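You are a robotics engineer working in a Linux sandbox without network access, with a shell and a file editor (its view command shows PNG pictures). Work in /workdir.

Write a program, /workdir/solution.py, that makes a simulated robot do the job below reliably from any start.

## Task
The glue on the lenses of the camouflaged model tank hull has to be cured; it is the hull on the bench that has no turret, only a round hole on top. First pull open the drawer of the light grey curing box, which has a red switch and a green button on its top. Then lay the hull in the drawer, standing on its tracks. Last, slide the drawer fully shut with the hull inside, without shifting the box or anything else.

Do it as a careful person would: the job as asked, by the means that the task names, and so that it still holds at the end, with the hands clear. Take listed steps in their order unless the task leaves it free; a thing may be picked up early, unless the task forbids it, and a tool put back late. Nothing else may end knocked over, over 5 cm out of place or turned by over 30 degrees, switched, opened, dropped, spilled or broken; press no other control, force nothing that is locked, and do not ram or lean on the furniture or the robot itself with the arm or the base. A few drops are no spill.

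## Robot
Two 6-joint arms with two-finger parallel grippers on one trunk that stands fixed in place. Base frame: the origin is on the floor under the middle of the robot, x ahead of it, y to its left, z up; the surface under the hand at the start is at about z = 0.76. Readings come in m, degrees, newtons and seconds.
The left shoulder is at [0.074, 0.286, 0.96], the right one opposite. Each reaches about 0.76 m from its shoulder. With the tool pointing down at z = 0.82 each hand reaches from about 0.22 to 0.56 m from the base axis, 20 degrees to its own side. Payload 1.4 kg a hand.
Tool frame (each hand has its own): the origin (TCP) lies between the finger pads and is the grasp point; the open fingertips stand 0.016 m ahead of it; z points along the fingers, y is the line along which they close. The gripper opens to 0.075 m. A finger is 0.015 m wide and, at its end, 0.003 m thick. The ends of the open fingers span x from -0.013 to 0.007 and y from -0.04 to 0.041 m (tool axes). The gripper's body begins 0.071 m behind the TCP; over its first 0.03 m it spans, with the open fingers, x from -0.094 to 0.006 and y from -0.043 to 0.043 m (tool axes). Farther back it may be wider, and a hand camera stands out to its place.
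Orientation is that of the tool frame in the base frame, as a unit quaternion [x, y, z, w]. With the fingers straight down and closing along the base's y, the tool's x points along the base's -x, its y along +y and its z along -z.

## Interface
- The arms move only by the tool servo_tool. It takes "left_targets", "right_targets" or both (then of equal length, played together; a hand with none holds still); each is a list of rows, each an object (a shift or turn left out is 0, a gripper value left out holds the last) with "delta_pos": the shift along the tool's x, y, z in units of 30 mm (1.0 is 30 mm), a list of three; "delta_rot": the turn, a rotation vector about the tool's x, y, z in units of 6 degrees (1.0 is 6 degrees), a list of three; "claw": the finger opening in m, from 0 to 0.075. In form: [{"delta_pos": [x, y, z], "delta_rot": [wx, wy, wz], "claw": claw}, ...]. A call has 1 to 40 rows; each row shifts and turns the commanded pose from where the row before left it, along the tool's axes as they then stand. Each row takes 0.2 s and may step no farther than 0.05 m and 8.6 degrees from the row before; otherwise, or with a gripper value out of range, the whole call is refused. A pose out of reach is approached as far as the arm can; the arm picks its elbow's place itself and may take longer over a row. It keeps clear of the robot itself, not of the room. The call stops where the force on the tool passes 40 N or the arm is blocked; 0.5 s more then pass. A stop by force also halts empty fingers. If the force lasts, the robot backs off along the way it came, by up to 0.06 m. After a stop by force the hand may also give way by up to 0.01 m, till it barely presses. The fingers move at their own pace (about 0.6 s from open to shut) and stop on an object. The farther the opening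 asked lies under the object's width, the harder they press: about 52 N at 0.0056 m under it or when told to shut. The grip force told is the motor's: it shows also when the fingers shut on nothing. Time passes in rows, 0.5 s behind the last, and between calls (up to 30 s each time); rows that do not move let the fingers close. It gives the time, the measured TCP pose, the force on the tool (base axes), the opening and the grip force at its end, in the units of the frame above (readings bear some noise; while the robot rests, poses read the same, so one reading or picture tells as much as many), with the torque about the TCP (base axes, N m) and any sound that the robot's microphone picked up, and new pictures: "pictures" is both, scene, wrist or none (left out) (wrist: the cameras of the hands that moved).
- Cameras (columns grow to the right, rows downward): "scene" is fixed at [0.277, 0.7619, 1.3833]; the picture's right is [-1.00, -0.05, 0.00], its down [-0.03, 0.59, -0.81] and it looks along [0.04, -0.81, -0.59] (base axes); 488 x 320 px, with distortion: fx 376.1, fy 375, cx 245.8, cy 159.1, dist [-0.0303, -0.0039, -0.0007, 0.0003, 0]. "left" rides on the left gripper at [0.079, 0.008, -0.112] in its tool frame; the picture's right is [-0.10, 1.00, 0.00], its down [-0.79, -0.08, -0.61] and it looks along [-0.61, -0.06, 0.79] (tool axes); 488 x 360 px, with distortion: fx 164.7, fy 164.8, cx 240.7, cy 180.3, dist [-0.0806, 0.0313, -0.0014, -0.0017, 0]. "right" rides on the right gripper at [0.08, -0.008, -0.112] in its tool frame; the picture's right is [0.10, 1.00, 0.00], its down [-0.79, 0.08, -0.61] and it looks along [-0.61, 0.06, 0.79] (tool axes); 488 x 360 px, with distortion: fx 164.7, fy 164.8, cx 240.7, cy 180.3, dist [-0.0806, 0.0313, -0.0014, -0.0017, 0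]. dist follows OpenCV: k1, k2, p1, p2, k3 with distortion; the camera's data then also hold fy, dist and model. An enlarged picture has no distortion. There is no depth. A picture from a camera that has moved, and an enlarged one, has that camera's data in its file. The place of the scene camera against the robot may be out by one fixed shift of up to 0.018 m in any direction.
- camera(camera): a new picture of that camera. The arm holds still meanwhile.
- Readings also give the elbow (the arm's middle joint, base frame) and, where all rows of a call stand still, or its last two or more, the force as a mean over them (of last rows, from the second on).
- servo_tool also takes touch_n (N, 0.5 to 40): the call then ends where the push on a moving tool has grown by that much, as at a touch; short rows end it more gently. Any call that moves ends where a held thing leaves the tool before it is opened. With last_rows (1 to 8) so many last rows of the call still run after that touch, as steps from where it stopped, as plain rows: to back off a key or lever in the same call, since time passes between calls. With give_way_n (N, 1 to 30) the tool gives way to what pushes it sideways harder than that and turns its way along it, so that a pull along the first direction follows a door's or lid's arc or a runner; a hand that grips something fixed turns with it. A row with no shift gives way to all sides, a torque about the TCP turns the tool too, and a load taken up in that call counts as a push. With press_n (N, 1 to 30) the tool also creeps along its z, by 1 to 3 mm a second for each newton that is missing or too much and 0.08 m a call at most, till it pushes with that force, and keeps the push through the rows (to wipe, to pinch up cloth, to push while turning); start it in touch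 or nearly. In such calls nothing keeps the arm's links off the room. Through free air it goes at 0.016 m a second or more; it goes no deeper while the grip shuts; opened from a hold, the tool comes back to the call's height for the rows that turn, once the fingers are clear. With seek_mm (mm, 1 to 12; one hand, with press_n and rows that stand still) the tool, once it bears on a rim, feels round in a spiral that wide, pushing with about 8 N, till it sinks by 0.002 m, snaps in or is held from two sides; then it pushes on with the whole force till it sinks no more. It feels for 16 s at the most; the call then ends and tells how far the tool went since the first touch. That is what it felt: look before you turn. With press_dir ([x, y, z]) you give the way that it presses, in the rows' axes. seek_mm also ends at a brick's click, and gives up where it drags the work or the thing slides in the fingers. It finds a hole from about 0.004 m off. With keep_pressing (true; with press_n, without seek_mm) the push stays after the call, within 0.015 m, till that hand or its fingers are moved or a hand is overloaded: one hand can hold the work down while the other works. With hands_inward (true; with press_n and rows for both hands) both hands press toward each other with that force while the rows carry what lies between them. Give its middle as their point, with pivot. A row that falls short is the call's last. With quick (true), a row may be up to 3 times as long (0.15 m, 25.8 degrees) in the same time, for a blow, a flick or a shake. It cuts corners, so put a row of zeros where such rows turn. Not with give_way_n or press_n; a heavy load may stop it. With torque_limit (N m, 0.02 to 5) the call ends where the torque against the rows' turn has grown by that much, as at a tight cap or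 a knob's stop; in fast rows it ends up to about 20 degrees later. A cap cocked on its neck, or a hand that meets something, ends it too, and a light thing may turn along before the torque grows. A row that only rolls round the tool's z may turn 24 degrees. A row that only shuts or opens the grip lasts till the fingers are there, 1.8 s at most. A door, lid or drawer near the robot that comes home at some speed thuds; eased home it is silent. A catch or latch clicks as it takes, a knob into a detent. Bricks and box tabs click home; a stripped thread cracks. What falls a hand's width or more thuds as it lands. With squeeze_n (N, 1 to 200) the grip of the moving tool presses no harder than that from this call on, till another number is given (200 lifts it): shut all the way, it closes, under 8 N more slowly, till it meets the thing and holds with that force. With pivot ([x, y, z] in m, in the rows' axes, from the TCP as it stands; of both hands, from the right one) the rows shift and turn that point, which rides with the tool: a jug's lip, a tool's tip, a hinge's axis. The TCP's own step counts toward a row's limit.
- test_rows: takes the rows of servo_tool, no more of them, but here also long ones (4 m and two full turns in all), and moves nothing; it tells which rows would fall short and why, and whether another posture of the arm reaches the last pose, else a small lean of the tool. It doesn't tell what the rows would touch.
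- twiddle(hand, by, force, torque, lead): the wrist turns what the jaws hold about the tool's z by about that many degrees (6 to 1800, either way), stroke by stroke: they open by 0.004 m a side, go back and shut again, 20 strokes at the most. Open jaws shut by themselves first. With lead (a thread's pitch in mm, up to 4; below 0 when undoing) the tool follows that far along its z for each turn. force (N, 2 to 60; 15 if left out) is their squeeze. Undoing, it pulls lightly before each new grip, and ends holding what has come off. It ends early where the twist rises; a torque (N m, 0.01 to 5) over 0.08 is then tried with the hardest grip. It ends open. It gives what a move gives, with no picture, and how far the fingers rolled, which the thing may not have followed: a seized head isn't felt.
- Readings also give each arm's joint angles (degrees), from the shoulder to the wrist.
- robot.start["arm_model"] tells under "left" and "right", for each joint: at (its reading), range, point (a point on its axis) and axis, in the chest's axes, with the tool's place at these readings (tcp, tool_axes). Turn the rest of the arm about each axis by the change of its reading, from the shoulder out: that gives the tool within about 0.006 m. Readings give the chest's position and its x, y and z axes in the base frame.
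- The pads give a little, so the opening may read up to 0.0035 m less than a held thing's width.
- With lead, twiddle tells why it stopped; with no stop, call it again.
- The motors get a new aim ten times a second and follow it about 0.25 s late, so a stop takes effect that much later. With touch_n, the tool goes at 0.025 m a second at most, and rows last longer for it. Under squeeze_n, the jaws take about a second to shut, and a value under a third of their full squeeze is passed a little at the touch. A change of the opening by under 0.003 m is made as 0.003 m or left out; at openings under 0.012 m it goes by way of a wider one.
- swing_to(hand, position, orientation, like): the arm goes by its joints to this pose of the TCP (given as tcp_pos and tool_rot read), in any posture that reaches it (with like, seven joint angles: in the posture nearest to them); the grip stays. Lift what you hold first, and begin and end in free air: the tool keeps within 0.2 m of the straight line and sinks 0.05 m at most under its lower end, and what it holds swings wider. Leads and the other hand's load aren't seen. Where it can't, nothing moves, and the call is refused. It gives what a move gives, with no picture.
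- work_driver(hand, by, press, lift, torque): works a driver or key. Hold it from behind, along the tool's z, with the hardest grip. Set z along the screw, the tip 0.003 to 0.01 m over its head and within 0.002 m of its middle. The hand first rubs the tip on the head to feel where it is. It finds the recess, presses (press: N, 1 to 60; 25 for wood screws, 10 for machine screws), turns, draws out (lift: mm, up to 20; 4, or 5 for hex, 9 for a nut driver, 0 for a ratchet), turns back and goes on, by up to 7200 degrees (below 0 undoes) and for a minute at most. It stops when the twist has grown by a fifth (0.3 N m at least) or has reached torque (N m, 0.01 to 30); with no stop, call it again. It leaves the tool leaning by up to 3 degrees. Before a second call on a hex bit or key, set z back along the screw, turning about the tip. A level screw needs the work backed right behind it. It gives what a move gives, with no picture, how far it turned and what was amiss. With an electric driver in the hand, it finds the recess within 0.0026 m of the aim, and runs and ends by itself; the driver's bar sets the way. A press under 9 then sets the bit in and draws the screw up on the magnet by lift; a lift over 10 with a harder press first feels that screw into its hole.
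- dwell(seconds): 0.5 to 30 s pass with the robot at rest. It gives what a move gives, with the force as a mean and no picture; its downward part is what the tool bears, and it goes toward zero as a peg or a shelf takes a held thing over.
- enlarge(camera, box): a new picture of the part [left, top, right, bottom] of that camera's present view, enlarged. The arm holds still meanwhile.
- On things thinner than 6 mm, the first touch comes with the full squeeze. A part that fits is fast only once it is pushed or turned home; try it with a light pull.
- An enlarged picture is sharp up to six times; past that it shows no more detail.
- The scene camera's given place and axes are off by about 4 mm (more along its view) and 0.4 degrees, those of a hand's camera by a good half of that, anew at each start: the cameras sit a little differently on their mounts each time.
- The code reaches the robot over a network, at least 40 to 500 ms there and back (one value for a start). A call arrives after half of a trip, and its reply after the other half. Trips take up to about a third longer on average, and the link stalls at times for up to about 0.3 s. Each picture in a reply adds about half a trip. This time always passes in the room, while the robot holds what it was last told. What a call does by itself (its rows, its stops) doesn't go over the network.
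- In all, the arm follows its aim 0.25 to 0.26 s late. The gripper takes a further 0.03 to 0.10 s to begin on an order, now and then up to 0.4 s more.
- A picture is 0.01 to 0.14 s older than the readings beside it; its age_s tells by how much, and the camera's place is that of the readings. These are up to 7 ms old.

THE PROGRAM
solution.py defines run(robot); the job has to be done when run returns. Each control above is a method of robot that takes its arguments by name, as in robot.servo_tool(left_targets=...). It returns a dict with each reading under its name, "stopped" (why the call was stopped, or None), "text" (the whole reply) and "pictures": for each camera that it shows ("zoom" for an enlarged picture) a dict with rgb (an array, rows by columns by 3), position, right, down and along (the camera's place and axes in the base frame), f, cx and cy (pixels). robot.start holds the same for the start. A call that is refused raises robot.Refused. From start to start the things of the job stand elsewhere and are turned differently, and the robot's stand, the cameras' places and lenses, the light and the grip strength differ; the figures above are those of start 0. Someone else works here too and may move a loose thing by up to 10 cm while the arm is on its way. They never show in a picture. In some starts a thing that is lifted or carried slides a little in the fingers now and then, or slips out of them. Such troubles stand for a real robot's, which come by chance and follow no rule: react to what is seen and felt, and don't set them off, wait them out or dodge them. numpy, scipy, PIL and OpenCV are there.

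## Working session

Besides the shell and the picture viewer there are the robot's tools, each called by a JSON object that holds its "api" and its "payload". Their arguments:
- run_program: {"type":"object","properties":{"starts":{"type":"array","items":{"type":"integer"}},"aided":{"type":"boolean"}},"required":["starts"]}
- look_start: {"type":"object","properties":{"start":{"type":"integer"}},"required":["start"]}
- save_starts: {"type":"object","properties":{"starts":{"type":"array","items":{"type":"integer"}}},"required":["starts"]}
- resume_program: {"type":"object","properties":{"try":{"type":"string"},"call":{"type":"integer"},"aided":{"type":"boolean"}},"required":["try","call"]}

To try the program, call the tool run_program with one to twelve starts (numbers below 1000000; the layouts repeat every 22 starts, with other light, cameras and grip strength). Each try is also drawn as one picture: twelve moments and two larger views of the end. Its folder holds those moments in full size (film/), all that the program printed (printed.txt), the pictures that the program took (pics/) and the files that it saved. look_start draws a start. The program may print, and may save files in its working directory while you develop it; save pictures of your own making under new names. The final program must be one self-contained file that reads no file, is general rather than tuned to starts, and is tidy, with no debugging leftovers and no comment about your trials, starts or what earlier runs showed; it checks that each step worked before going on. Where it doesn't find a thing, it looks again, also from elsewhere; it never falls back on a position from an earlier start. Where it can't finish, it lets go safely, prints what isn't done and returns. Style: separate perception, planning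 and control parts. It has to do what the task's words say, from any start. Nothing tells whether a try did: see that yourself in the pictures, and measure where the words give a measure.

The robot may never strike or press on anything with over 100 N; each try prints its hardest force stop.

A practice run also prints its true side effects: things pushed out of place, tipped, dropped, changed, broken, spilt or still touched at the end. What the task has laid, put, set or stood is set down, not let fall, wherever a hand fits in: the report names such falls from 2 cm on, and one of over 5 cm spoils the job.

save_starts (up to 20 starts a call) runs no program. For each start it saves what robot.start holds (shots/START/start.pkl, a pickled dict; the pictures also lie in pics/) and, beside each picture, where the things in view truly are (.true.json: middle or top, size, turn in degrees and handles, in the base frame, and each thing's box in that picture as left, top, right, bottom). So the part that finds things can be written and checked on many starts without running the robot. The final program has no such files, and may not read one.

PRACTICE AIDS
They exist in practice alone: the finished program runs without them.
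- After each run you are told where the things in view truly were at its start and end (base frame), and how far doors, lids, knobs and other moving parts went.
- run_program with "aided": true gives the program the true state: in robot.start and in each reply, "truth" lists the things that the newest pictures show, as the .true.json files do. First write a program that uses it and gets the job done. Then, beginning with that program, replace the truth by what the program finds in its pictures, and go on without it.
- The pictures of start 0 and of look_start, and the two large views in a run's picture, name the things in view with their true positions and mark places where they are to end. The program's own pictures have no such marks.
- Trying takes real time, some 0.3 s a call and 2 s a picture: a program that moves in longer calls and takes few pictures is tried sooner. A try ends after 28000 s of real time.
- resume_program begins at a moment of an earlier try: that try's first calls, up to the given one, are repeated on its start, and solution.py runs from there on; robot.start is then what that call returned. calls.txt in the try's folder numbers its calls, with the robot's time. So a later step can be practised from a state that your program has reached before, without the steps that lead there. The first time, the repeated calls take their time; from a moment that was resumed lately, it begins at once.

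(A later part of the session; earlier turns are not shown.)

{"api": "run_program", "payload": {"starts": [1006,1007,1008,1009,1010,1011,1012,1013]}}

```text
start 1006: the program ran to its end; ended at 174 s after 113 calls; force stops 0; side effects: none; picture: runs/020_start1006/film.png
truly, at the start (base frame, m): curing box drawer middle [0.549, -0.23, 0.782], slid to 0.0 (shut 0.0, open 0.15); model tank hull middle [0.331, 0.358, 0.771], turned 93.0 degrees; outlet box switch middle [0.3, -0.595, 0.801], turned to -8.0 degrees (shut 8.0, open -8.0); black tweezers leaf middle [0.272, 0.07, 0.764], turned to -0.0 degrees (shut 0.0, open 2.0); black tweezers middle [0.277, 0.078, 0.764], turned 82.0 degrees; curing box plug middle [0.385, -0.595, 0.812], turned 180.0 degrees; taped glue stand middle [0.377, 0.161, 0.779], turned -97.0 degrees; holographic foil sheet middle [0.395, 0.059, 0.76], its own corners [[0.332, 0.085, 0.76], [0.349, 0.008, 0.765], [0.458, 0.032, 0.76], [0.441, 0.11, 0.76]], 100% lying open; small parts tin middle [0.43, 0.134, 0.769], turned -90.0 degrees; curing box cord middle [0.417, -0.424, 0.775]; used foil sheet middle [0.41, -0.012, 0.76], its own corners [[0.359, 0.007, 0.76], [0.373, -0.051, 0.76], [0.46, -0.031, 0.76], [0.447, 0.028, 0.76]], 100% lying open; fume fan plug middle [0.49, -0.595, 0.812], turned 180.0 degrees; fume fan cord middle [0.515, -0.457, 0.779]; foil offcut middle [0.508, 0.201, 0.76], its own corners [[0.48, 0.241, 0.76], [0.489, 0.157, 0.76], [0.533, 0.161, 0.76], [0.535, 0.247, 0.76]], 100% lying open; curing box power switch middle [0.545, -0.165, 0.866], turned to 8.0 degrees (shut 8.0, open -8.0); curing box start button middle [0.545, -0.29, 0.867], slid to -0.0 (shut 0.0, open 0.004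)
truly, at the end (base frame, m): curing box drawer middle [0.549, -0.23, 0.782], slid to 0.0 (shut 0.0, open 0.15); model tank hull middle [0.571, -0.233, 0.783], turned 1.0 degrees; curing box cord middle [0.417, -0.424, 0.775]; curing box start button middle [0.545, -0.29, 0.867], slid to -0.0 (shut 0.0, open 0.004); glue needle middle [0.379, 0.159, 0.795], turned -90.0 degrees; taped glue stand middle [0.377, 0.161, 0.779], turned -97.0 degrees; fume fan cord middle [0.515, -0.457, 0.779]; foil snippet middle [0.466, 0.208, 0.76], its own corners [[0.458, 0.217, 0.76], [0.456, 0.201, 0.76], [0.474, 0.199, 0.76], [0.476, 0.215, 0.76]], 100% lying open; model road wheel middle [0.426, 0.172, 0.762], turned -69.0 degrees; curing box power switch middle [0.545, -0.165, 0.866], turned to 8.0 degrees (shut 8.0, open -8.0); curing box plug middle [0.385, -0.595, 0.812], turned 180.0 degrees; foil snippet middle [0.465, 0.188, 0.76], its own corners [[0.455, 0.192, 0.76], [0.457, 0.18, 0.76], [0.475, 0.184, 0.76], [0.473, 0.196, 0.76]], 100% lying open; nearly empty bag of model parts middle [0.375, 0.554, 0.765]; outlet box switch middle [0.3, -0.595, 0.801], turned to -8.0 degrees (shut 8.0, open -8.0); foil offcut middle [0.508, 0.201, 0.76], its own corners [[0.48, 0.241, 0.76], [0.489, 0.157, 0.76], [0.533, 0.161, 0.76], [0.535, 0.247, 0.76]], 100% lying open; small parts tin middle [0.43, 0.134, 0.769], turned -90.0 degrees
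truly, parts that move: curing box drawer slides from 0 (shut) to 150 (open) mm: 0 at the start, 0 to 143.9 on the way, 0 at the end; outlet box switch turns from 8 (shut) to -8 (open) degrees: -8 at the start, -8 to -8 on the way, -8 at the end; black tweezers leaf turns from 0 (shut) to 2 (open) degrees: -0 at the start, -0 to -0 on the way, -0 at the end; curing box power switch turns from 8 (shut) to -8 (open) degrees: 8 at the start, 8 to 8 on the way, 8 at the end; curing box start button slides from 0 (shut) to 4 (open) mm: -0 at the start, -0 to -0 on the way, -0 at the end; fume fan switch turns from 8 (shut) to -8 (open) degrees: 8 at the start, 8 to 8 on the way, 8 at the end; fan rotor turns from 0 (shut) to 360 (open) degrees: 0 at the start, 0 to 0 on the way, 0 at the end
Done: the hull stands in the shut drawer.

start 1007: the program ran to its end; ended at 187 s after 127 calls; force stops 0; side effects: none; picture: runs/020_start1007/film.png
truly, at the start (base frame, m): curing box drawer middle [0.649, -0.28, 0.782], slid to 0.0 (shut 0.0, open 0.15); model tank hull middle [0.46, 0.332, 0.771], turned 19.0 degrees; black tweezers leaf middle [0.372, 0.021, 0.764], turned to -0.0 degrees (shut 0.0, open 2.0); black tweezers middle [0.377, 0.028, 0.764], turned 82.0 degrees; taped glue stand middle [0.477, 0.111, 0.779], turned -97.0 degrees; holographic foil sheet middle [0.495, 0.009, 0.76], its own corners [[0.432, 0.036, 0.76], [0.449, -0.042, 0.765], [0.558, -0.018, 0.76], [0.541, 0.06, 0.76]], 100% lying open; small parts tin middle [0.53, 0.084, 0.769], turned -90.0 degrees; used foil sheet middle [0.51, -0.062, 0.76], its own corners [[0.459, -0.043, 0.76], [0.473, -0.101, 0.76], [0.56, -0.081, 0.76], [0.547, -0.022, 0.76]], 100%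 lying open; foil snippet middle [0.566, 0.158, 0.76], its own corners [[0.558, 0.167, 0.76], [0.556, 0.151, 0.76], [0.574, 0.149, 0.76], [0.576, 0.165, 0.76]], 100% lying open; foil offcut middle [0.608, 0.152, 0.76], its own corners [[0.58, 0.191, 0.76], [0.589, 0.107, 0.76], [0.633, 0.111, 0.76], [0.635, 0.197, 0.76]], 100% lying open; curing box cord middle [0.517, -0.473, 0.775]; curing box power switch middle [0.645, -0.215, 0.866], turned to 8.0 degrees (shut 8.0, open -8.0); curing box start button middle [0.645, -0.34, 0.867], slid to -0.0 (shut 0.0, open 0.004); magnifying glass middle [0.71, 0.125, 0.769], turned -78.0 degrees; outlet box switch middle [0.4, -0.645, 0.801], turned to -8.0 degrees (shut 8.0, open -8.0); curing box middle [0.7, -0.28, 0.812], turned -90.0 degrees
truly, at the end (base frame, m): curing box drawer middle [0.649, -0.28, 0.782], slid to 0.0 (shut 0.0, open 0.15); model tank hull middle [0.672, -0.273, 0.783], turned 1.0 degrees; curing box cord middle [0.517, -0.473, 0.775]; nearly empty bag of model parts middle [0.475, 0.504, 0.765]; curing box start button middle [0.645, -0.34, 0.867], slid to -0.0 (shut 0.0, open 0.004); taped glue stand middle [0.477, 0.111, 0.779], turned -97.0 degrees; outlet box switch middle [0.4, -0.645, 0.801], turned to -8.0 degrees (shut 8.0, open -8.0); show case hood middle [0.47, 0.62, 0.794], turned -93.0 degrees; curing box power switch middle [0.645, -0.215, 0.866], turned to 8.0 degrees (shut 8.0, open -8.0); model road wheel middle [0.366, -0.068, 0.762], turned 50.0 degrees; model road wheel middle [0.38, -0.066, 0.762], turned 22.0 degrees; curing box plug middle [0.485, -0.645, 0.812], turned 180.0 degrees; show case middle [0.47, 0.62, 0.766], turned -93.0 degrees; foil snippet middle [0.566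, 0.158, 0.76], its own corners [[0.558, 0.167, 0.76], [0.556, 0.151, 0.76], [0.574, 0.149, 0.76], [0.576, 0.165, 0.76]], 100% lying open; fume fan cord middle [0.615, -0.507, 0.779]; dusting brush middle [0.612, 0.495, 0.765], turned -86.0 degrees
truly, parts that move: curing box drawer slides from 0 (shut) to 150 (open) mm: 0 at the start, 0 to 145.9 on the way, 0 at the end; black tweezers leaf turns from 0 (shut) to 2 (open) degrees: -0 at the start, -0 to -0 on the way, -0 at the end; curing box power switch turns from 8 (shut) to -8 (open) degrees: 8 at the start, 8 to 8 on the way, 8 at the end; curing box start button slides from 0 (shut) to 4 (open) mm: -0 at the start, -0 to -0 on the way, -0 at the end; outlet box switch turns from 8 (shut) to -8 (open) degrees: -8 at the start, -8 to -8 on the way, -8 at the end; fume fan switch turns from 8 (shut) to -8 (open) degrees: 8 at the start, 8 to 8 on the way, 8 at the end; fan rotor turns from 0 (shut) to 360 (open) degrees: 0 at the start, 0 to 0 on the way, 0 at the end; top bench pedestal drawer slides from 0 (shut) to 455 (open) mm: 0 at the start, 0 to 0 on the way, 0 at the end
Done: the hull stands in the shut drawer.

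start 1008: the program ran to its end; ended at 172 s after 117 calls; force stops 0; side effects: none; picture: runs/020_start1008/film.png
truly, at the start (base frame, m): curing box drawer middle [0.599, -0.18, 0.782], slid to 0.0 (shut 0.0, open 0.15); model tank hull middle [0.535, 0.393, 0.771], turned 46.0 degrees; black tweezers middle [0.327, 0.128, 0.764], turned 82.0 degrees; black tweezers leaf middle [0.322, 0.12, 0.764], turned to -0.0 degrees (shut 0.0, open 2.0); taped glue stand middle [0.427, 0.211, 0.779], turned -97.0 degrees; holographic foil sheet middle [0.445, 0.109, 0.76], its own corners [[0.382, 0.135, 0.76], [0.399, 0.058, 0.765], [0.508, 0.082, 0.76], [0.491, 0.16, 0.76]], 100% lying open; small parts tin middle [0.48, 0.184, 0.769], turned -90.0 degrees; model road wheel middle [0.33, 0.034, 0.762], turned 22.0 degrees; curing box start button middle [0.595, -0.24, 0.867], slid to -0.0 (shut 0.0, open 0.004); model road wheel middle [0.316, 0.032, 0.762], turned 50.0 degrees; curing box power switch middle [0.595, -0.115, 0.866], turned to 8.0 degrees (shut 8.0, open -8.0); used foil sheet middle [0.46, 0.038, 0.76], its own corners [[0.409, 0.057, 0.76], [0.423, -0.001, 0.76], [0.51, 0.019, 0.76], [0.497, 0.078, 0.76]], 100% lying open; curing box cord middle [0.467, -0.374, 0.775]; foil snippet middle [0.515, 0.238, 0.76], its own corners [[0.505, 0.242, 0.76], [0.507, 0.23, 0.76], [0.525, 0.234, 0.76], [0.523, 0.246, 0.76]], 100% lying open; foil snippet middle [0.516, 0.258, 0.76], its own corners [[0.508, 0.267, 0.76], [0.506, 0.251, 0.76], [0.524, 0.249, 0.76], [0.526, 0.265, 0.76]], 100% lying open; foil offcut middle [0.558, 0.251, 0.76], its own corners [[0.53, 0.291, 0.76], [0.539, 0.207, 0.76], [0.583, 0.211, 0.76], [0.585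, 0.297, 0.76]], 100% lying open
truly, at the end (base frame, m): curing box drawer middle [0.599, -0.18, 0.782], slid to 0.0 (shut 0.0, open 0.15); model tank hull middle [0.622, -0.183, 0.783], turned 2.0 degrees; glue needle middle [0.429, 0.209, 0.795], turned -90.0 degrees; curing box cord middle [0.467, -0.374, 0.775]; outlet box switch middle [0.35, -0.545, 0.801], turned to -8.0 degrees (shut 8.0, open -8.0); taped glue stand middle [0.427, 0.211, 0.779], turned -97.0 degrees; curing box plug middle [0.435, -0.545, 0.812], turned 180.0 degrees; rolled tape scrap middle [0.462, 0.216, 0.762], turned 7.0 degrees; foil snippet middle [0.516, 0.258, 0.76], its own corners [[0.508, 0.267, 0.76], [0.506, 0.251, 0.76], [0.524, 0.249, 0.76], [0.526, 0.265, 0.76]], 100% lying open; curing box start button middle [0.595, -0.24, 0.867], slid to -0.0 (shut 0.0, open 0.004); foil snippet middle [0.515, 0.238, 0.76], its own corners [[0.505, 0.242, 0.76], [0.507, 0.23, 0.76], [0.525, 0.234, 0.76], [0.523, 0.246, 0.76]], 100% lying open; small parts tin middle [0.48, 0.184, 0.769], turned -90.0 degrees; fume fan cord middle [0.565, -0.407, 0.779]; black tweezers leaf middle [0.322, 0.12, 0.764], turned to -0.0 degrees (shut 0.0, open 2.0); black tweezers middle [0.327, 0.128, 0.764], turned 82.0 degrees; fume fan plug middle [0.54, -0.545, 0.812], turned 180.0 degrees
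truly, parts that move: curing box drawer slides from 0 (shut) to 150 (open) mm: 0 at the start, 0 to 143 on the way, 0 at the end; black tweezers leaf turns from 0 (shut) to 2 (open) degrees: -0 at the start, -0 to -0 on the way, -0 at the end; curing box start button slides from 0 (shut) to 4 (open) mm: -0 at the start, -0 to -0 on the way, -0 at the end; curing box power switch turns from 8 (shut) to -8 (open) degrees: 8 at the start, 8 to 8 on the way, 8 at the end; fume fan switch turns from 8 (shut) to -8 (open) degrees: 8 at the start, 8 to 8 on the way, 8 at the end; outlet box switch turns from 8 (shut) to -8 (open) degrees: -8 at the start, -8 to -8 on the way, -8 at the end
Done: the hull stands in the shut drawer.

start 1009: the program ran to its end; ended at 183 s after 136 calls; force stops 0; side effects: none; picture: runs/020_start1009/film.png
truly, at the start (base frame, m): curing box drawer middle [0.649, -0.23, 0.782], slid to 0.0 (shut 0.0, open 0.15); model tank hull middle [0.498, 0.321, 0.771], turned -73.0 degrees; black tweezers leaf middle [0.372, 0.07, 0.764], turned to -0.0 degrees (shut 0.0, open 2.0); black tweezers middle [0.377, 0.078, 0.764], turned 82.0 degrees; model road wheel middle [0.366, -0.018, 0.762], turned 50.0 degrees; model road wheel middle [0.38, -0.016, 0.762], turned 22.0 degrees; taped glue stand middle [0.477, 0.161, 0.779], turned -97.0 degrees; curing box cord middle [0.517, -0.424, 0.775]; holographic foil sheet middle [0.495, 0.059, 0.76], its own corners [[0.432, 0.085, 0.76], [0.449, 0.008, 0.765], [0.558, 0.032, 0.76], [0.541, 0.11, 0.76]], 100% lying open; small parts tin middle [0.53, 0.134, 0.769], turned -90.0 degrees; used foil sheet middle [0.51, -0.012, 0.76], its own corners [[0.459, 0.007,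 0.76], [0.473, -0.051, 0.76], [0.56, -0.031, 0.76], [0.547, 0.028, 0.76]], 100% lying open; curing box start button middle [0.645, -0.29, 0.867], slid to -0.0 (shut 0.0, open 0.004); curing box power switch middle [0.645, -0.165, 0.866], turned to 8.0 degrees (shut 8.0, open -8.0); foil snippet middle [0.565, 0.188, 0.76], its own corners [[0.555, 0.192, 0.76], [0.557, 0.18, 0.76], [0.575, 0.184, 0.76], [0.573, 0.196, 0.76]], 100% lying open; foil snippet middle [0.566, 0.208, 0.76], its own corners [[0.558, 0.217, 0.76], [0.556, 0.201, 0.76], [0.574, 0.199, 0.76], [0.576, 0.215, 0.76]], 100% lying open; outlet box switch middle [0.4, -0.595, 0.801], turned to -8.0 degrees (shut 8.0, open -8.0)
truly, at the end (base frame, m): curing box drawer middle [0.649, -0.23, 0.782], slid to 0.0 (shut 0.0, open 0.15); model tank hull middle [0.668, -0.23, 0.783], turned 180.0 degrees; curing box cord middle [0.517, -0.424, 0.775]; glue needle middle [0.479, 0.159, 0.795], turned -90.0 degrees; outlet box switch middle [0.4, -0.595, 0.801], turned to -8.0 degrees (shut 8.0, open -8.0); taped glue stand middle [0.477, 0.161, 0.779], turned -97.0 degrees; curing box start button middle [0.645, -0.29, 0.867], slid to -0.0 (shut 0.0, open 0.004); curing box plug middle [0.485, -0.595, 0.812], turned 180.0 degrees; nearly empty bag of model parts middle [0.475, 0.554, 0.765]; model road wheel middle [0.526, 0.172, 0.762], turned -69.0 degrees; foil snippet middle [0.566, 0.208, 0.76], its own corners [[0.558, 0.217, 0.76], [0.556, 0.201, 0.76], [0.574, 0.199, 0.76], [0.576, 0.215, 0.76]], 100% lying open; fume fan cord middle [0.615, -0.457, 0.779]; black tweezers leaf middle [0.372, 0.07, 0.764], turned to -0.0 degrees (shut 0.0, open 2.0); black tweezers middle [0.377, 0.078, 0.764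], turned 82.0 degrees; foil snippet middle [0.565, 0.188, 0.76], its own corners [[0.555, 0.192, 0.76], [0.557, 0.18, 0.76], [0.575, 0.184, 0.76], [0.573, 0.196, 0.76]], 100% lying open; small parts tin middle [0.53, 0.134, 0.769], turned -90.0 degrees
truly, parts that move: curing box drawer slides from 0 (shut) to 150 (open) mm: 0 at the start, 0 to 145.5 on the way, 0 at the end; black tweezers leaf turns from 0 (shut) to 2 (open) degrees: -0 at the start, -0 to -0 on the way, -0 at the end; curing box start button slides from 0 (shut) to 4 (open) mm: -0 at the start, -0 to -0 on the way, -0 at the end; curing box power switch turns from 8 (shut) to -8 (open) degrees: 8 at the start, 8 to 8 on the way, 8 at the end; outlet box switch turns from 8 (shut) to -8 (open) degrees: -8 at the start, -8 to -8 on the way, -8 at the end; fume fan switch turns from 8 (shut) to -8 (open) degrees: 8 at the start, 8 to 8 on the way, 8 at the end; fan rotor turns from 0 (shut) to 360 (open) degrees: 0 at the start, 0 to 0 on the way, 0 at the end; top bench pedestal drawer slides from 0 (shut) to 455 (open) mm: 0 at the start, 0 to 0 on the way, 0 at the end
Moving the hull: the left hand stopped: stopped in row 6 (left hand): the held thing left the tool; the commanded pose is now the measured one.
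Done: the hull stands in the shut drawer.

start 1010: the program ran to its end; ended at 163 s after 121 calls; force stops 0; side effects: none; picture: runs/020_start1010/film.png
truly, at the start (base frame, m): curing box drawer middle [0.549, -0.18, 0.782], slid to 0.0 (shut 0.0, open 0.15); model tank hull middle [0.463, 0.381, 0.771], turned -128.0 degrees; holographic foil sheet middle [0.395, 0.109, 0.76], its own corners [[0.332, 0.135, 0.76], [0.349, 0.058, 0.765], [0.458, 0.082, 0.76], [0.441, 0.16, 0.76]], 100% lying open; taped glue stand middle [0.377, 0.211, 0.779], turned -97.0 degrees; small parts tin middle [0.43, 0.184, 0.769], turned -90.0 degrees; rolled tape scrap middle [0.412, 0.216, 0.762], turned 7.0 degrees; black tweezers middle [0.277, 0.128, 0.764], turned 82.0 degrees; black tweezers leaf middle [0.272, 0.12, 0.764], turned to -0.0 degrees (shut 0.0, open 2.0); clear backing film middle [0.338, 0.054, 0.76], its own corners [[0.321, 0.076, 0.76], [0.334, 0.027, 0.76], [0.355, 0.033, 0.76], [0.343, 0.081, 0.76]], 100% lying open; used foil sheet middle [0.41, 0.038, 0.76], its own corners [[0.359, 0.057, 0.76], [0.373, -0.001, 0.76], [0.46, 0.019, 0.76], [0.447, 0.078, 0.76]], 100% lying open; outlet box switch middle [0.3, -0.545, 0.801], turned to -8.0 degrees (shut 8.0, open -8.0); foil snippet middle [0.465, 0.238, 0.76], its own corners [[0.455, 0.242, 0.76], [0.457, 0.23, 0.76], [0.475, 0.234, 0.76], [0.473, 0.246, 0.76]], 100% lying open; model road wheel middle [0.28, 0.034, 0.762], turned 22.0 degrees; foil snippet middle [0.466, 0.258, 0.76], its own corners [[0.458, 0.267, 0.76], [0.456, 0.251, 0.76], [0.474, 0.249, 0.76], [0.476, 0.265, 0.76]], 100% lying open; model road wheel middle [0.266, 0.032, 0.762], turned 50.0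 degrees; curing box plug middle [0.385, -0.545, 0.812], turned 180.0 degrees
truly, at the end (base frame, m): curing box drawer middle [0.549, -0.18, 0.782], slid to 0.0 (shut 0.0, open 0.15); model tank hull middle [0.572, -0.181, 0.783], turned -179.0 degrees; curing box cord middle [0.417, -0.374, 0.775]; glue needle middle [0.379, 0.209, 0.795], turned -90.0 degrees; curing box start button middle [0.545, -0.24, 0.867], slid to -0.0 (shut 0.0, open 0.004); taped glue stand middle [0.377, 0.211, 0.779], turned -97.0 degrees; curing box plug middle [0.385, -0.545, 0.812], turned 180.0 degrees; outlet box switch middle [0.3, -0.545, 0.801], turned to -8.0 degrees (shut 8.0, open -8.0); rolled tape scrap middle [0.412, 0.216, 0.762], turned 7.0 degrees; fume fan cord middle [0.515, -0.407, 0.779]; model road wheel middle [0.427, 0.222, 0.762], turned -69.0 degrees; foil snippet middle [0.466, 0.258, 0.76], its own corners [[0.458, 0.267, 0.76], [0.456, 0.251, 0.76], [0.474, 0.249, 0.76], [0.476, 0.265, 0.76]], 100% lying open; foil snippet middle [0.465, 0.238, 0.76], its own corners [[0.455, 0.242, 0.76], [0.457, 0.23, 0.76], [0.475, 0.234, 0.76], [0.473, 0.246, 0.76]], 100% lying open; small parts tin middle [0.43, 0.184, 0.769], turned -90.0 degrees; fume fan plug middle [0.49, -0.545, 0.812], turned 180.0 degrees; foil offcut middle [0.508, 0.251, 0.76], its own corners [[0.48, 0.291, 0.76], [0.489, 0.207, 0.76], [0.533, 0.211, 0.76], [0.535, 0.297, 0.76]], 100% lying open
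truly, parts that move: curing box drawer slides from 0 (shut) to 150 (open) mm: 0 at the start, 0 to 139 on the way, 0 at the end; black tweezers leaf turns from 0 (shut) to 2 (open) degrees: -0 at the start, -0 to -0 on the way, -0 at the end; outlet box switch turns from 8 (shut) to -8 (open) degrees: -8 at the start, -8 to -8 on the way, -8 at the end; curing box power switch turns from 8 (shut) to -8 (open) degrees: 8 at the start, 8 to 8 on the way, 8 at the end; curing box start button slides from 0 (shut) to 4 (open) mm: -0 at the start, -0 to -0 on the way, -0 at the end; fume fan switch turns from 8 (shut) to -8 (open) degrees: 8 at the start, 8 to 8 on the way, 8 at the end; fan rotor turns from 0 (shut) to 360 (open) degrees: 0 at the start, 0 to 0 on the way, 0 at the end
Done: the hull stands in the shut drawer.

start 1011: the program ran to its end; ended at 201 s after 118 calls; force stops 0; side effects: none; picture: runs/020_start1011/film.png
truly, at the start (base frame, m): curing box drawer middle [0.599, -0.23, 0.782], slid to 0.0 (shut 0.0, open 0.15); model tank hull middle [0.465, 0.363, 0.771], turned -113.0 degrees; black tweezers leaf middle [0.322, 0.07, 0.764], turned to -0.0 degrees (shut 0.0, open 2.0); black tweezers middle [0.327, 0.078, 0.764], turned 82.0 degrees; holographic foil sheet middle [0.445, 0.059, 0.76], its own corners [[0.382, 0.085, 0.76], [0.399, 0.008, 0.765], [0.508, 0.032, 0.76], [0.491, 0.11, 0.76]], 100% lying open; taped glue stand middle [0.427, 0.161, 0.779], turned -97.0 degrees; used foil sheet middle [0.46, -0.012, 0.76], its own corners [[0.409, 0.007, 0.76], [0.423, -0.051, 0.76], [0.51, -0.031, 0.76], [0.497, 0.028, 0.76]], 100% lying open; curing box power switch middle [0.595, -0.165, 0.866], turned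 to 8.0 degrees (shut 8.0, open -8.0); curing box start button middle [0.595, -0.29, 0.867], slid to -0.0 (shut 0.0, open 0.004); small parts tin middle [0.48, 0.134, 0.769], turned -90.0 degrees; curing box cord middle [0.467, -0.424, 0.775]; foil snippet middle [0.515, 0.188, 0.76], its own corners [[0.505, 0.192, 0.76], [0.507, 0.18, 0.76], [0.525, 0.184, 0.76], [0.523, 0.196, 0.76]], 100% lying open; foil snippet middle [0.516, 0.208, 0.76], its own corners [[0.508, 0.217, 0.76], [0.506, 0.201, 0.76], [0.524, 0.199, 0.76], [0.526, 0.215, 0.76]], 100% lying open; curing box middle [0.65, -0.23, 0.812], turned -90.0 degrees; foil offcut middle [0.558, 0.201, 0.76], its own corners [[0.53, 0.241, 0.76], [0.539, 0.157, 0.76], [0.583, 0.161, 0.76], [0.585, 0.247, 0.76]], 100% lying open; fume fan cord middle [0.565, -0.457, 0.779]
truly, at the end (base frame, m): curing box drawer middle [0.599, -0.23, 0.782], slid to 0.0 (shut 0.0, open 0.15); model tank hull middle [0.623, -0.23, 0.783], turned 180.0 degrees; curing box cord middle [0.467, -0.424, 0.775]; glue needle middle [0.429, 0.159, 0.795], turned -90.0 degrees; curing box start button middle [0.595, -0.29, 0.867], slid to -0.0 (shut 0.0, open 0.004); taped glue stand middle [0.427, 0.161, 0.779], turned -97.0 degrees; outlet box switch middle [0.35, -0.595, 0.801], turned to -8.0 degrees (shut 8.0, open -8.0); curing box plug middle [0.435, -0.595, 0.812], turned 180.0 degrees; fume fan cord middle [0.565, -0.457, 0.779]; rolled tape scrap middle [0.462, 0.166, 0.762], turned 7.0 degrees; nearly empty bag of model parts middle [0.425, 0.554, 0.765]; model road wheel middle [0.476, 0.172, 0.762], turned -69.0 degrees; foil snippet middle [0.516, 0.208, 0.76], its own corners [[0.508, 0.217, 0.76], [0.506, 0.201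, 0.76], [0.524, 0.199, 0.76], [0.526, 0.215, 0.76]], 100% lying open; foil snippet middle [0.515, 0.188, 0.76], its own corners [[0.505, 0.192, 0.76], [0.507, 0.18, 0.76], [0.525, 0.184, 0.76], [0.523, 0.196, 0.76]], 100% lying open; curing box power switch middle [0.595, -0.165, 0.866], turned to 8.0 degrees (shut 8.0, open -8.0); small parts tin middle [0.48, 0.134, 0.769], turned -90.0 degrees
truly, parts that move: curing box drawer slides from 0 (shut) to 150 (open) mm: 0 at the start, 0 to 145 on the way, 0 at the end; black tweezers leaf turns from 0 (shut) to 2 (open) degrees: -0 at the start, -0 to -0 on the way, -0 at the end; curing box power switch turns from 8 (shut) to -8 (open) degrees: 8 at the start, 8 to 8 on the way, 8 at the end; curing box start button slides from 0 (shut) to 4 (open) mm: -0 at the start, -0 to -0 on the way, -0 at the end; fume fan switch turns from 8 (shut) to -8 (open) degrees: 8 at the start, 8 to 8 on the way, 8 at the end; fan rotor turns from 0 (shut) to 360 (open) degrees: 0 at the start, 0 to 0 on the way, 0 at the end; outlet box switch turns from 8 (shut) to -8 (open) degrees: -8 at the start, -8 to -8 on the way, -8 at the end
Done: the hull stands in the shut drawer.

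start 1012: the program ran to its end; ended at 165 s after 112 calls; force stops 0; side effects: none; picture: runs/020_start1012/film.png
truly, at the start (base frame, m): curing box drawer middle [0.599, -0.23, 0.782], slid to 0.0 (shut 0.0, open 0.15); model tank hull middle [0.418, 0.301, 0.771], turned 103.0 degrees; outlet box switch middle [0.35, -0.595, 0.801], turned to -8.0 degrees (shut 8.0, open -8.0); black tweezers leaf middle [0.322, 0.07, 0.764], turned to -0.0 degrees (shut 0.0, open 2.0); black tweezers middle [0.327, 0.078, 0.764], turned 82.0 degrees; curing box plug middle [0.435, -0.595, 0.812], turned 180.0 degrees; holographic foil sheet middle [0.445, 0.059, 0.76], its own corners [[0.382, 0.085, 0.76], [0.399, 0.008, 0.765], [0.508, 0.032, 0.76], [0.491, 0.11, 0.76]], 100% lying open; used foil sheet middle [0.46, -0.012, 0.76], its own corners [[0.409, 0.007, 0.76], [0.423, -0.051, 0.76], [0.51, -0.031, 0.76], [0.497, 0.028, 0.76]], 100% lying open; taped glue stand middle [0.427, 0.161, 0.779], turned -97.0 degrees; small parts tin middle [0.48, 0.134, 0.769], turned -90.0 degrees; fume fan plug middle [0.54, -0.595, 0.812], turned 180.0 degrees; curing box cord middle [0.467, -0.424, 0.775]; foil snippet middle [0.515, 0.188, 0.76], its own corners [[0.505, 0.192, 0.76], [0.507, 0.18, 0.76], [0.525, 0.184, 0.76], [0.523, 0.196, 0.76]], 100% lying open; foil snippet middle [0.516, 0.208, 0.76], its own corners [[0.508, 0.217, 0.76], [0.506, 0.201, 0.76], [0.524, 0.199, 0.76], [0.526, 0.215, 0.76]], 100% lying open; fume fan cord middle [0.565, -0.457, 0.779]; foil offcut middle [0.558, 0.201, 0.76], its own corners [[0.53, 0.241, 0.76], [0.539, 0.157, 0.76], [0.583, 0.161, 0.76], [0.585, 0.247, 0.76]], 100% lying open
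truly, at the end (base frame, m): curing box drawer middle [0.599, -0.23, 0.782], slid to 0.0 (shut 0.0, open 0.15); model tank hull middle [0.619, -0.232, 0.783], turned 0.0 degrees; curing box cord middle [0.467, -0.424, 0.775]; glue needle middle [0.429, 0.159, 0.795], turned -90.0 degrees; curing box start button middle [0.595, -0.29, 0.867], slid to -0.0 (shut 0.0, open 0.004); taped glue stand middle [0.427, 0.161, 0.779], turned -97.0 degrees; outlet box switch middle [0.35, -0.595, 0.801], turned to -8.0 degrees (shut 8.0, open -8.0); curing box plug middle [0.435, -0.595, 0.812], turned 180.0 degrees; nearly empty bag of model parts middle [0.425, 0.554, 0.765]; model road wheel middle [0.476, 0.172, 0.762], turned -69.0 degrees; foil snippet middle [0.516, 0.208, 0.76], its own corners [[0.508, 0.217, 0.76], [0.506, 0.201, 0.76], [0.524, 0.199, 0.76], [0.526, 0.215, 0.76]], 100% lying open; fume fan cord middle [0.565, -0.457, 0.779]; foil snippet middle [0.515, 0.188, 0.76], its own corners [[0.505, 0.192, 0.76], [0.507, 0.18, 0.76], [0.525, 0.184, 0.76], [0.523, 0.196, 0.76]], 100% lying open; model stowage box middle [0.484, 0.14, 0.766], turned 5.0 degrees; curing box power switch middle [0.595, -0.165, 0.866], turned to 8.0 degrees (shut 8.0, open -8.0); small parts tin middle [0.48, 0.134, 0.769], turned -90.0 degrees
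truly, parts that move: curing box drawer slides from 0 (shut) to 150 (open) mm: 0 at the start, 0 to 144.7 on the way, 0 at the end; outlet box switch turns from 8 (shut) to -8 (open) degrees: -8 at the start, -8 to -8 on the way, -8 at the end; black tweezers leaf turns from 0 (shut) to 2 (open) degrees: -0 at the start, -0 to -0 on the way, -0 at the end; curing box start button slides from 0 (shut) to 4 (open) mm: -0 at the start, -0 to -0 on the way, -0 at the end; curing box power switch turns from 8 (shut) to -8 (open) degrees: 8 at the start, 8 to 8 on the way, 8 at the end; fume fan switch turns from 8 (shut) to -8 (open) degrees: 8 at the start, 8 to 8 on the way, 8 at the end; fan rotor turns from 0 (shut) to 360 (open) degrees: 0 at the start, 0 to 0 on the way, 0 at the end; top bench pedestal drawer slides from 0 (shut) to 455 (open) mm: 0 at the start, 0 to 0 on the way, 0 at the end
Done: the hull stands in the shut drawer.

start 1013: the program ran to its end; ended at 172 s after 114 calls; force stops 0; side effects: none; picture: runs/020_start1013/film.png
truly, at the start (base frame, m): curing box drawer middle [0.549, -0.18, 0.782], slid to 0.0 (shut 0.0, open 0.15); model tank hull middle [0.432, 0.377, 0.771], turned 158.0 degrees; drawer top [0.581, -0.18, 0.769], turned -90.0 degrees; outlet box switch middle [0.3, -0.545, 0.801], turned to -8.0 degrees (shut 8.0, open -8.0); curing box plug middle [0.385, -0.545, 0.812], turned 180.0 degrees; taped glue stand middle [0.377, 0.211, 0.779], turned -97.0 degrees; holographic foil sheet middle [0.395, 0.109, 0.76], its own corners [[0.332, 0.135, 0.76], [0.349, 0.058, 0.765], [0.458, 0.082, 0.76], [0.441, 0.16, 0.76]], 100% lying open; small parts tin middle [0.43, 0.184, 0.769], turned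 -90.0 degrees; rolled tape scrap middle [0.412, 0.216, 0.762], turned 7.0 degrees; black tweezers middle [0.277, 0.128, 0.764], turned 82.0 degrees; black tweezers leaf middle [0.272, 0.12, 0.764], turned to -0.0 degrees (shut 0.0, open 2.0); clear backing film middle [0.338, 0.054, 0.76], its own corners [[0.321, 0.076, 0.76], [0.334, 0.027, 0.76], [0.355, 0.033, 0.76], [0.343, 0.081, 0.76]], 100% lying open; used foil sheet middle [0.41, 0.038, 0.76], its own corners [[0.359, 0.057, 0.76], [0.373, -0.001, 0.76], [0.46, 0.019, 0.76], [0.447, 0.078, 0.76]], 100% lying open; fume fan plug middle [0.49, -0.545, 0.812], turned 180.0 degrees; foil snippet middle [0.465, 0.238, 0.76], its own corners [[0.455, 0.242, 0.76], [0.457, 0.23, 0.76], [0.475, 0.234, 0.76], [0.473, 0.246, 0.76]], 100% lying open; model road wheel middle [0.28, 0.034, 0.762], turned 22.0 degrees
truly, at the end (base frame, m): curing box drawer middle [0.549, -0.18, 0.782], slid to 0.0 (shut 0.0, open 0.15); model tank hull middle [0.572, -0.182, 0.783], turned -1.0 degrees; curing box cord middle [0.417, -0.374, 0.775]; taped glue stand middle [0.377, 0.211, 0.779], turned -97.0 degrees; curing box start button middle [0.545, -0.24, 0.867], slid to -0.0 (shut 0.0, open 0.004); model stowage box middle [0.455, 0.28, 0.761], turned 20.0 degrees; curing box plug middle [0.385, -0.545, 0.812], turned 180.0 degrees; outlet box switch middle [0.3, -0.545, 0.801], turned to -8.0 degrees (shut 8.0, open -8.0); foil snippet middle [0.466, 0.258, 0.76], its own corners [[0.458, 0.267, 0.76], [0.456, 0.251, 0.76], [0.474, 0.249, 0.76], [0.476, 0.265, 0.76]], 100% lying open; fume fan cord middle [0.515, -0.407, 0.779]; foil snippet middle [0.465, 0.238, 0.76], its own corners [[0.455, 0.242, 0.76], [0.457, 0.23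, 0.76], [0.475, 0.234, 0.76], [0.473, 0.246, 0.76]], 100% lying open; small parts tin middle [0.43, 0.184, 0.769], turned -90.0 degrees; foil offcut middle [0.508, 0.251, 0.76], its own corners [[0.48, 0.291, 0.76], [0.489, 0.207, 0.76], [0.533, 0.211, 0.76], [0.535, 0.297, 0.76]], 100% lying open; fume fan plug middle [0.49, -0.545, 0.812], turned 180.0 degrees; black tweezers middle [0.277, 0.128, 0.764], turned 82.0 degrees; black tweezers leaf middle [0.272, 0.12, 0.764], turned to -0.0 degrees (shut 0.0, open 2.0)
truly, parts that move: curing box drawer slides from 0 (shut) to 150 (open) mm: 0 at the start, 0 to 142.1 on the way, 0 at the end; outlet box switch turns from 8 (shut) to -8 (open) degrees: -8 at the start, -8 to -8 on the way, -8 at the end; black tweezers leaf turns from 0 (shut) to 2 (open) degrees: -0 at the start, -0 to -0 on the way, -0 at the end; curing box start button slides from 0 (shut) to 4 (open) mm: -0 at the start, -0 to -0 on the way, -0 at the end; curing box power switch turns from 8 (shut) to -8 (open) degrees: 8 at the start, 8 to 8 on the way, 8 at the end; fume fan switch turns from 8 (shut) to -8 (open) degrees: 8 at the start, 8 to 8 on the way, 8 at the end; fan rotor turns from 0 (shut) to 360 (open) degrees: 0 at the start, 0 to 0 on the way, 0 at the end
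Done: the hull stands in the shut drawer.
```

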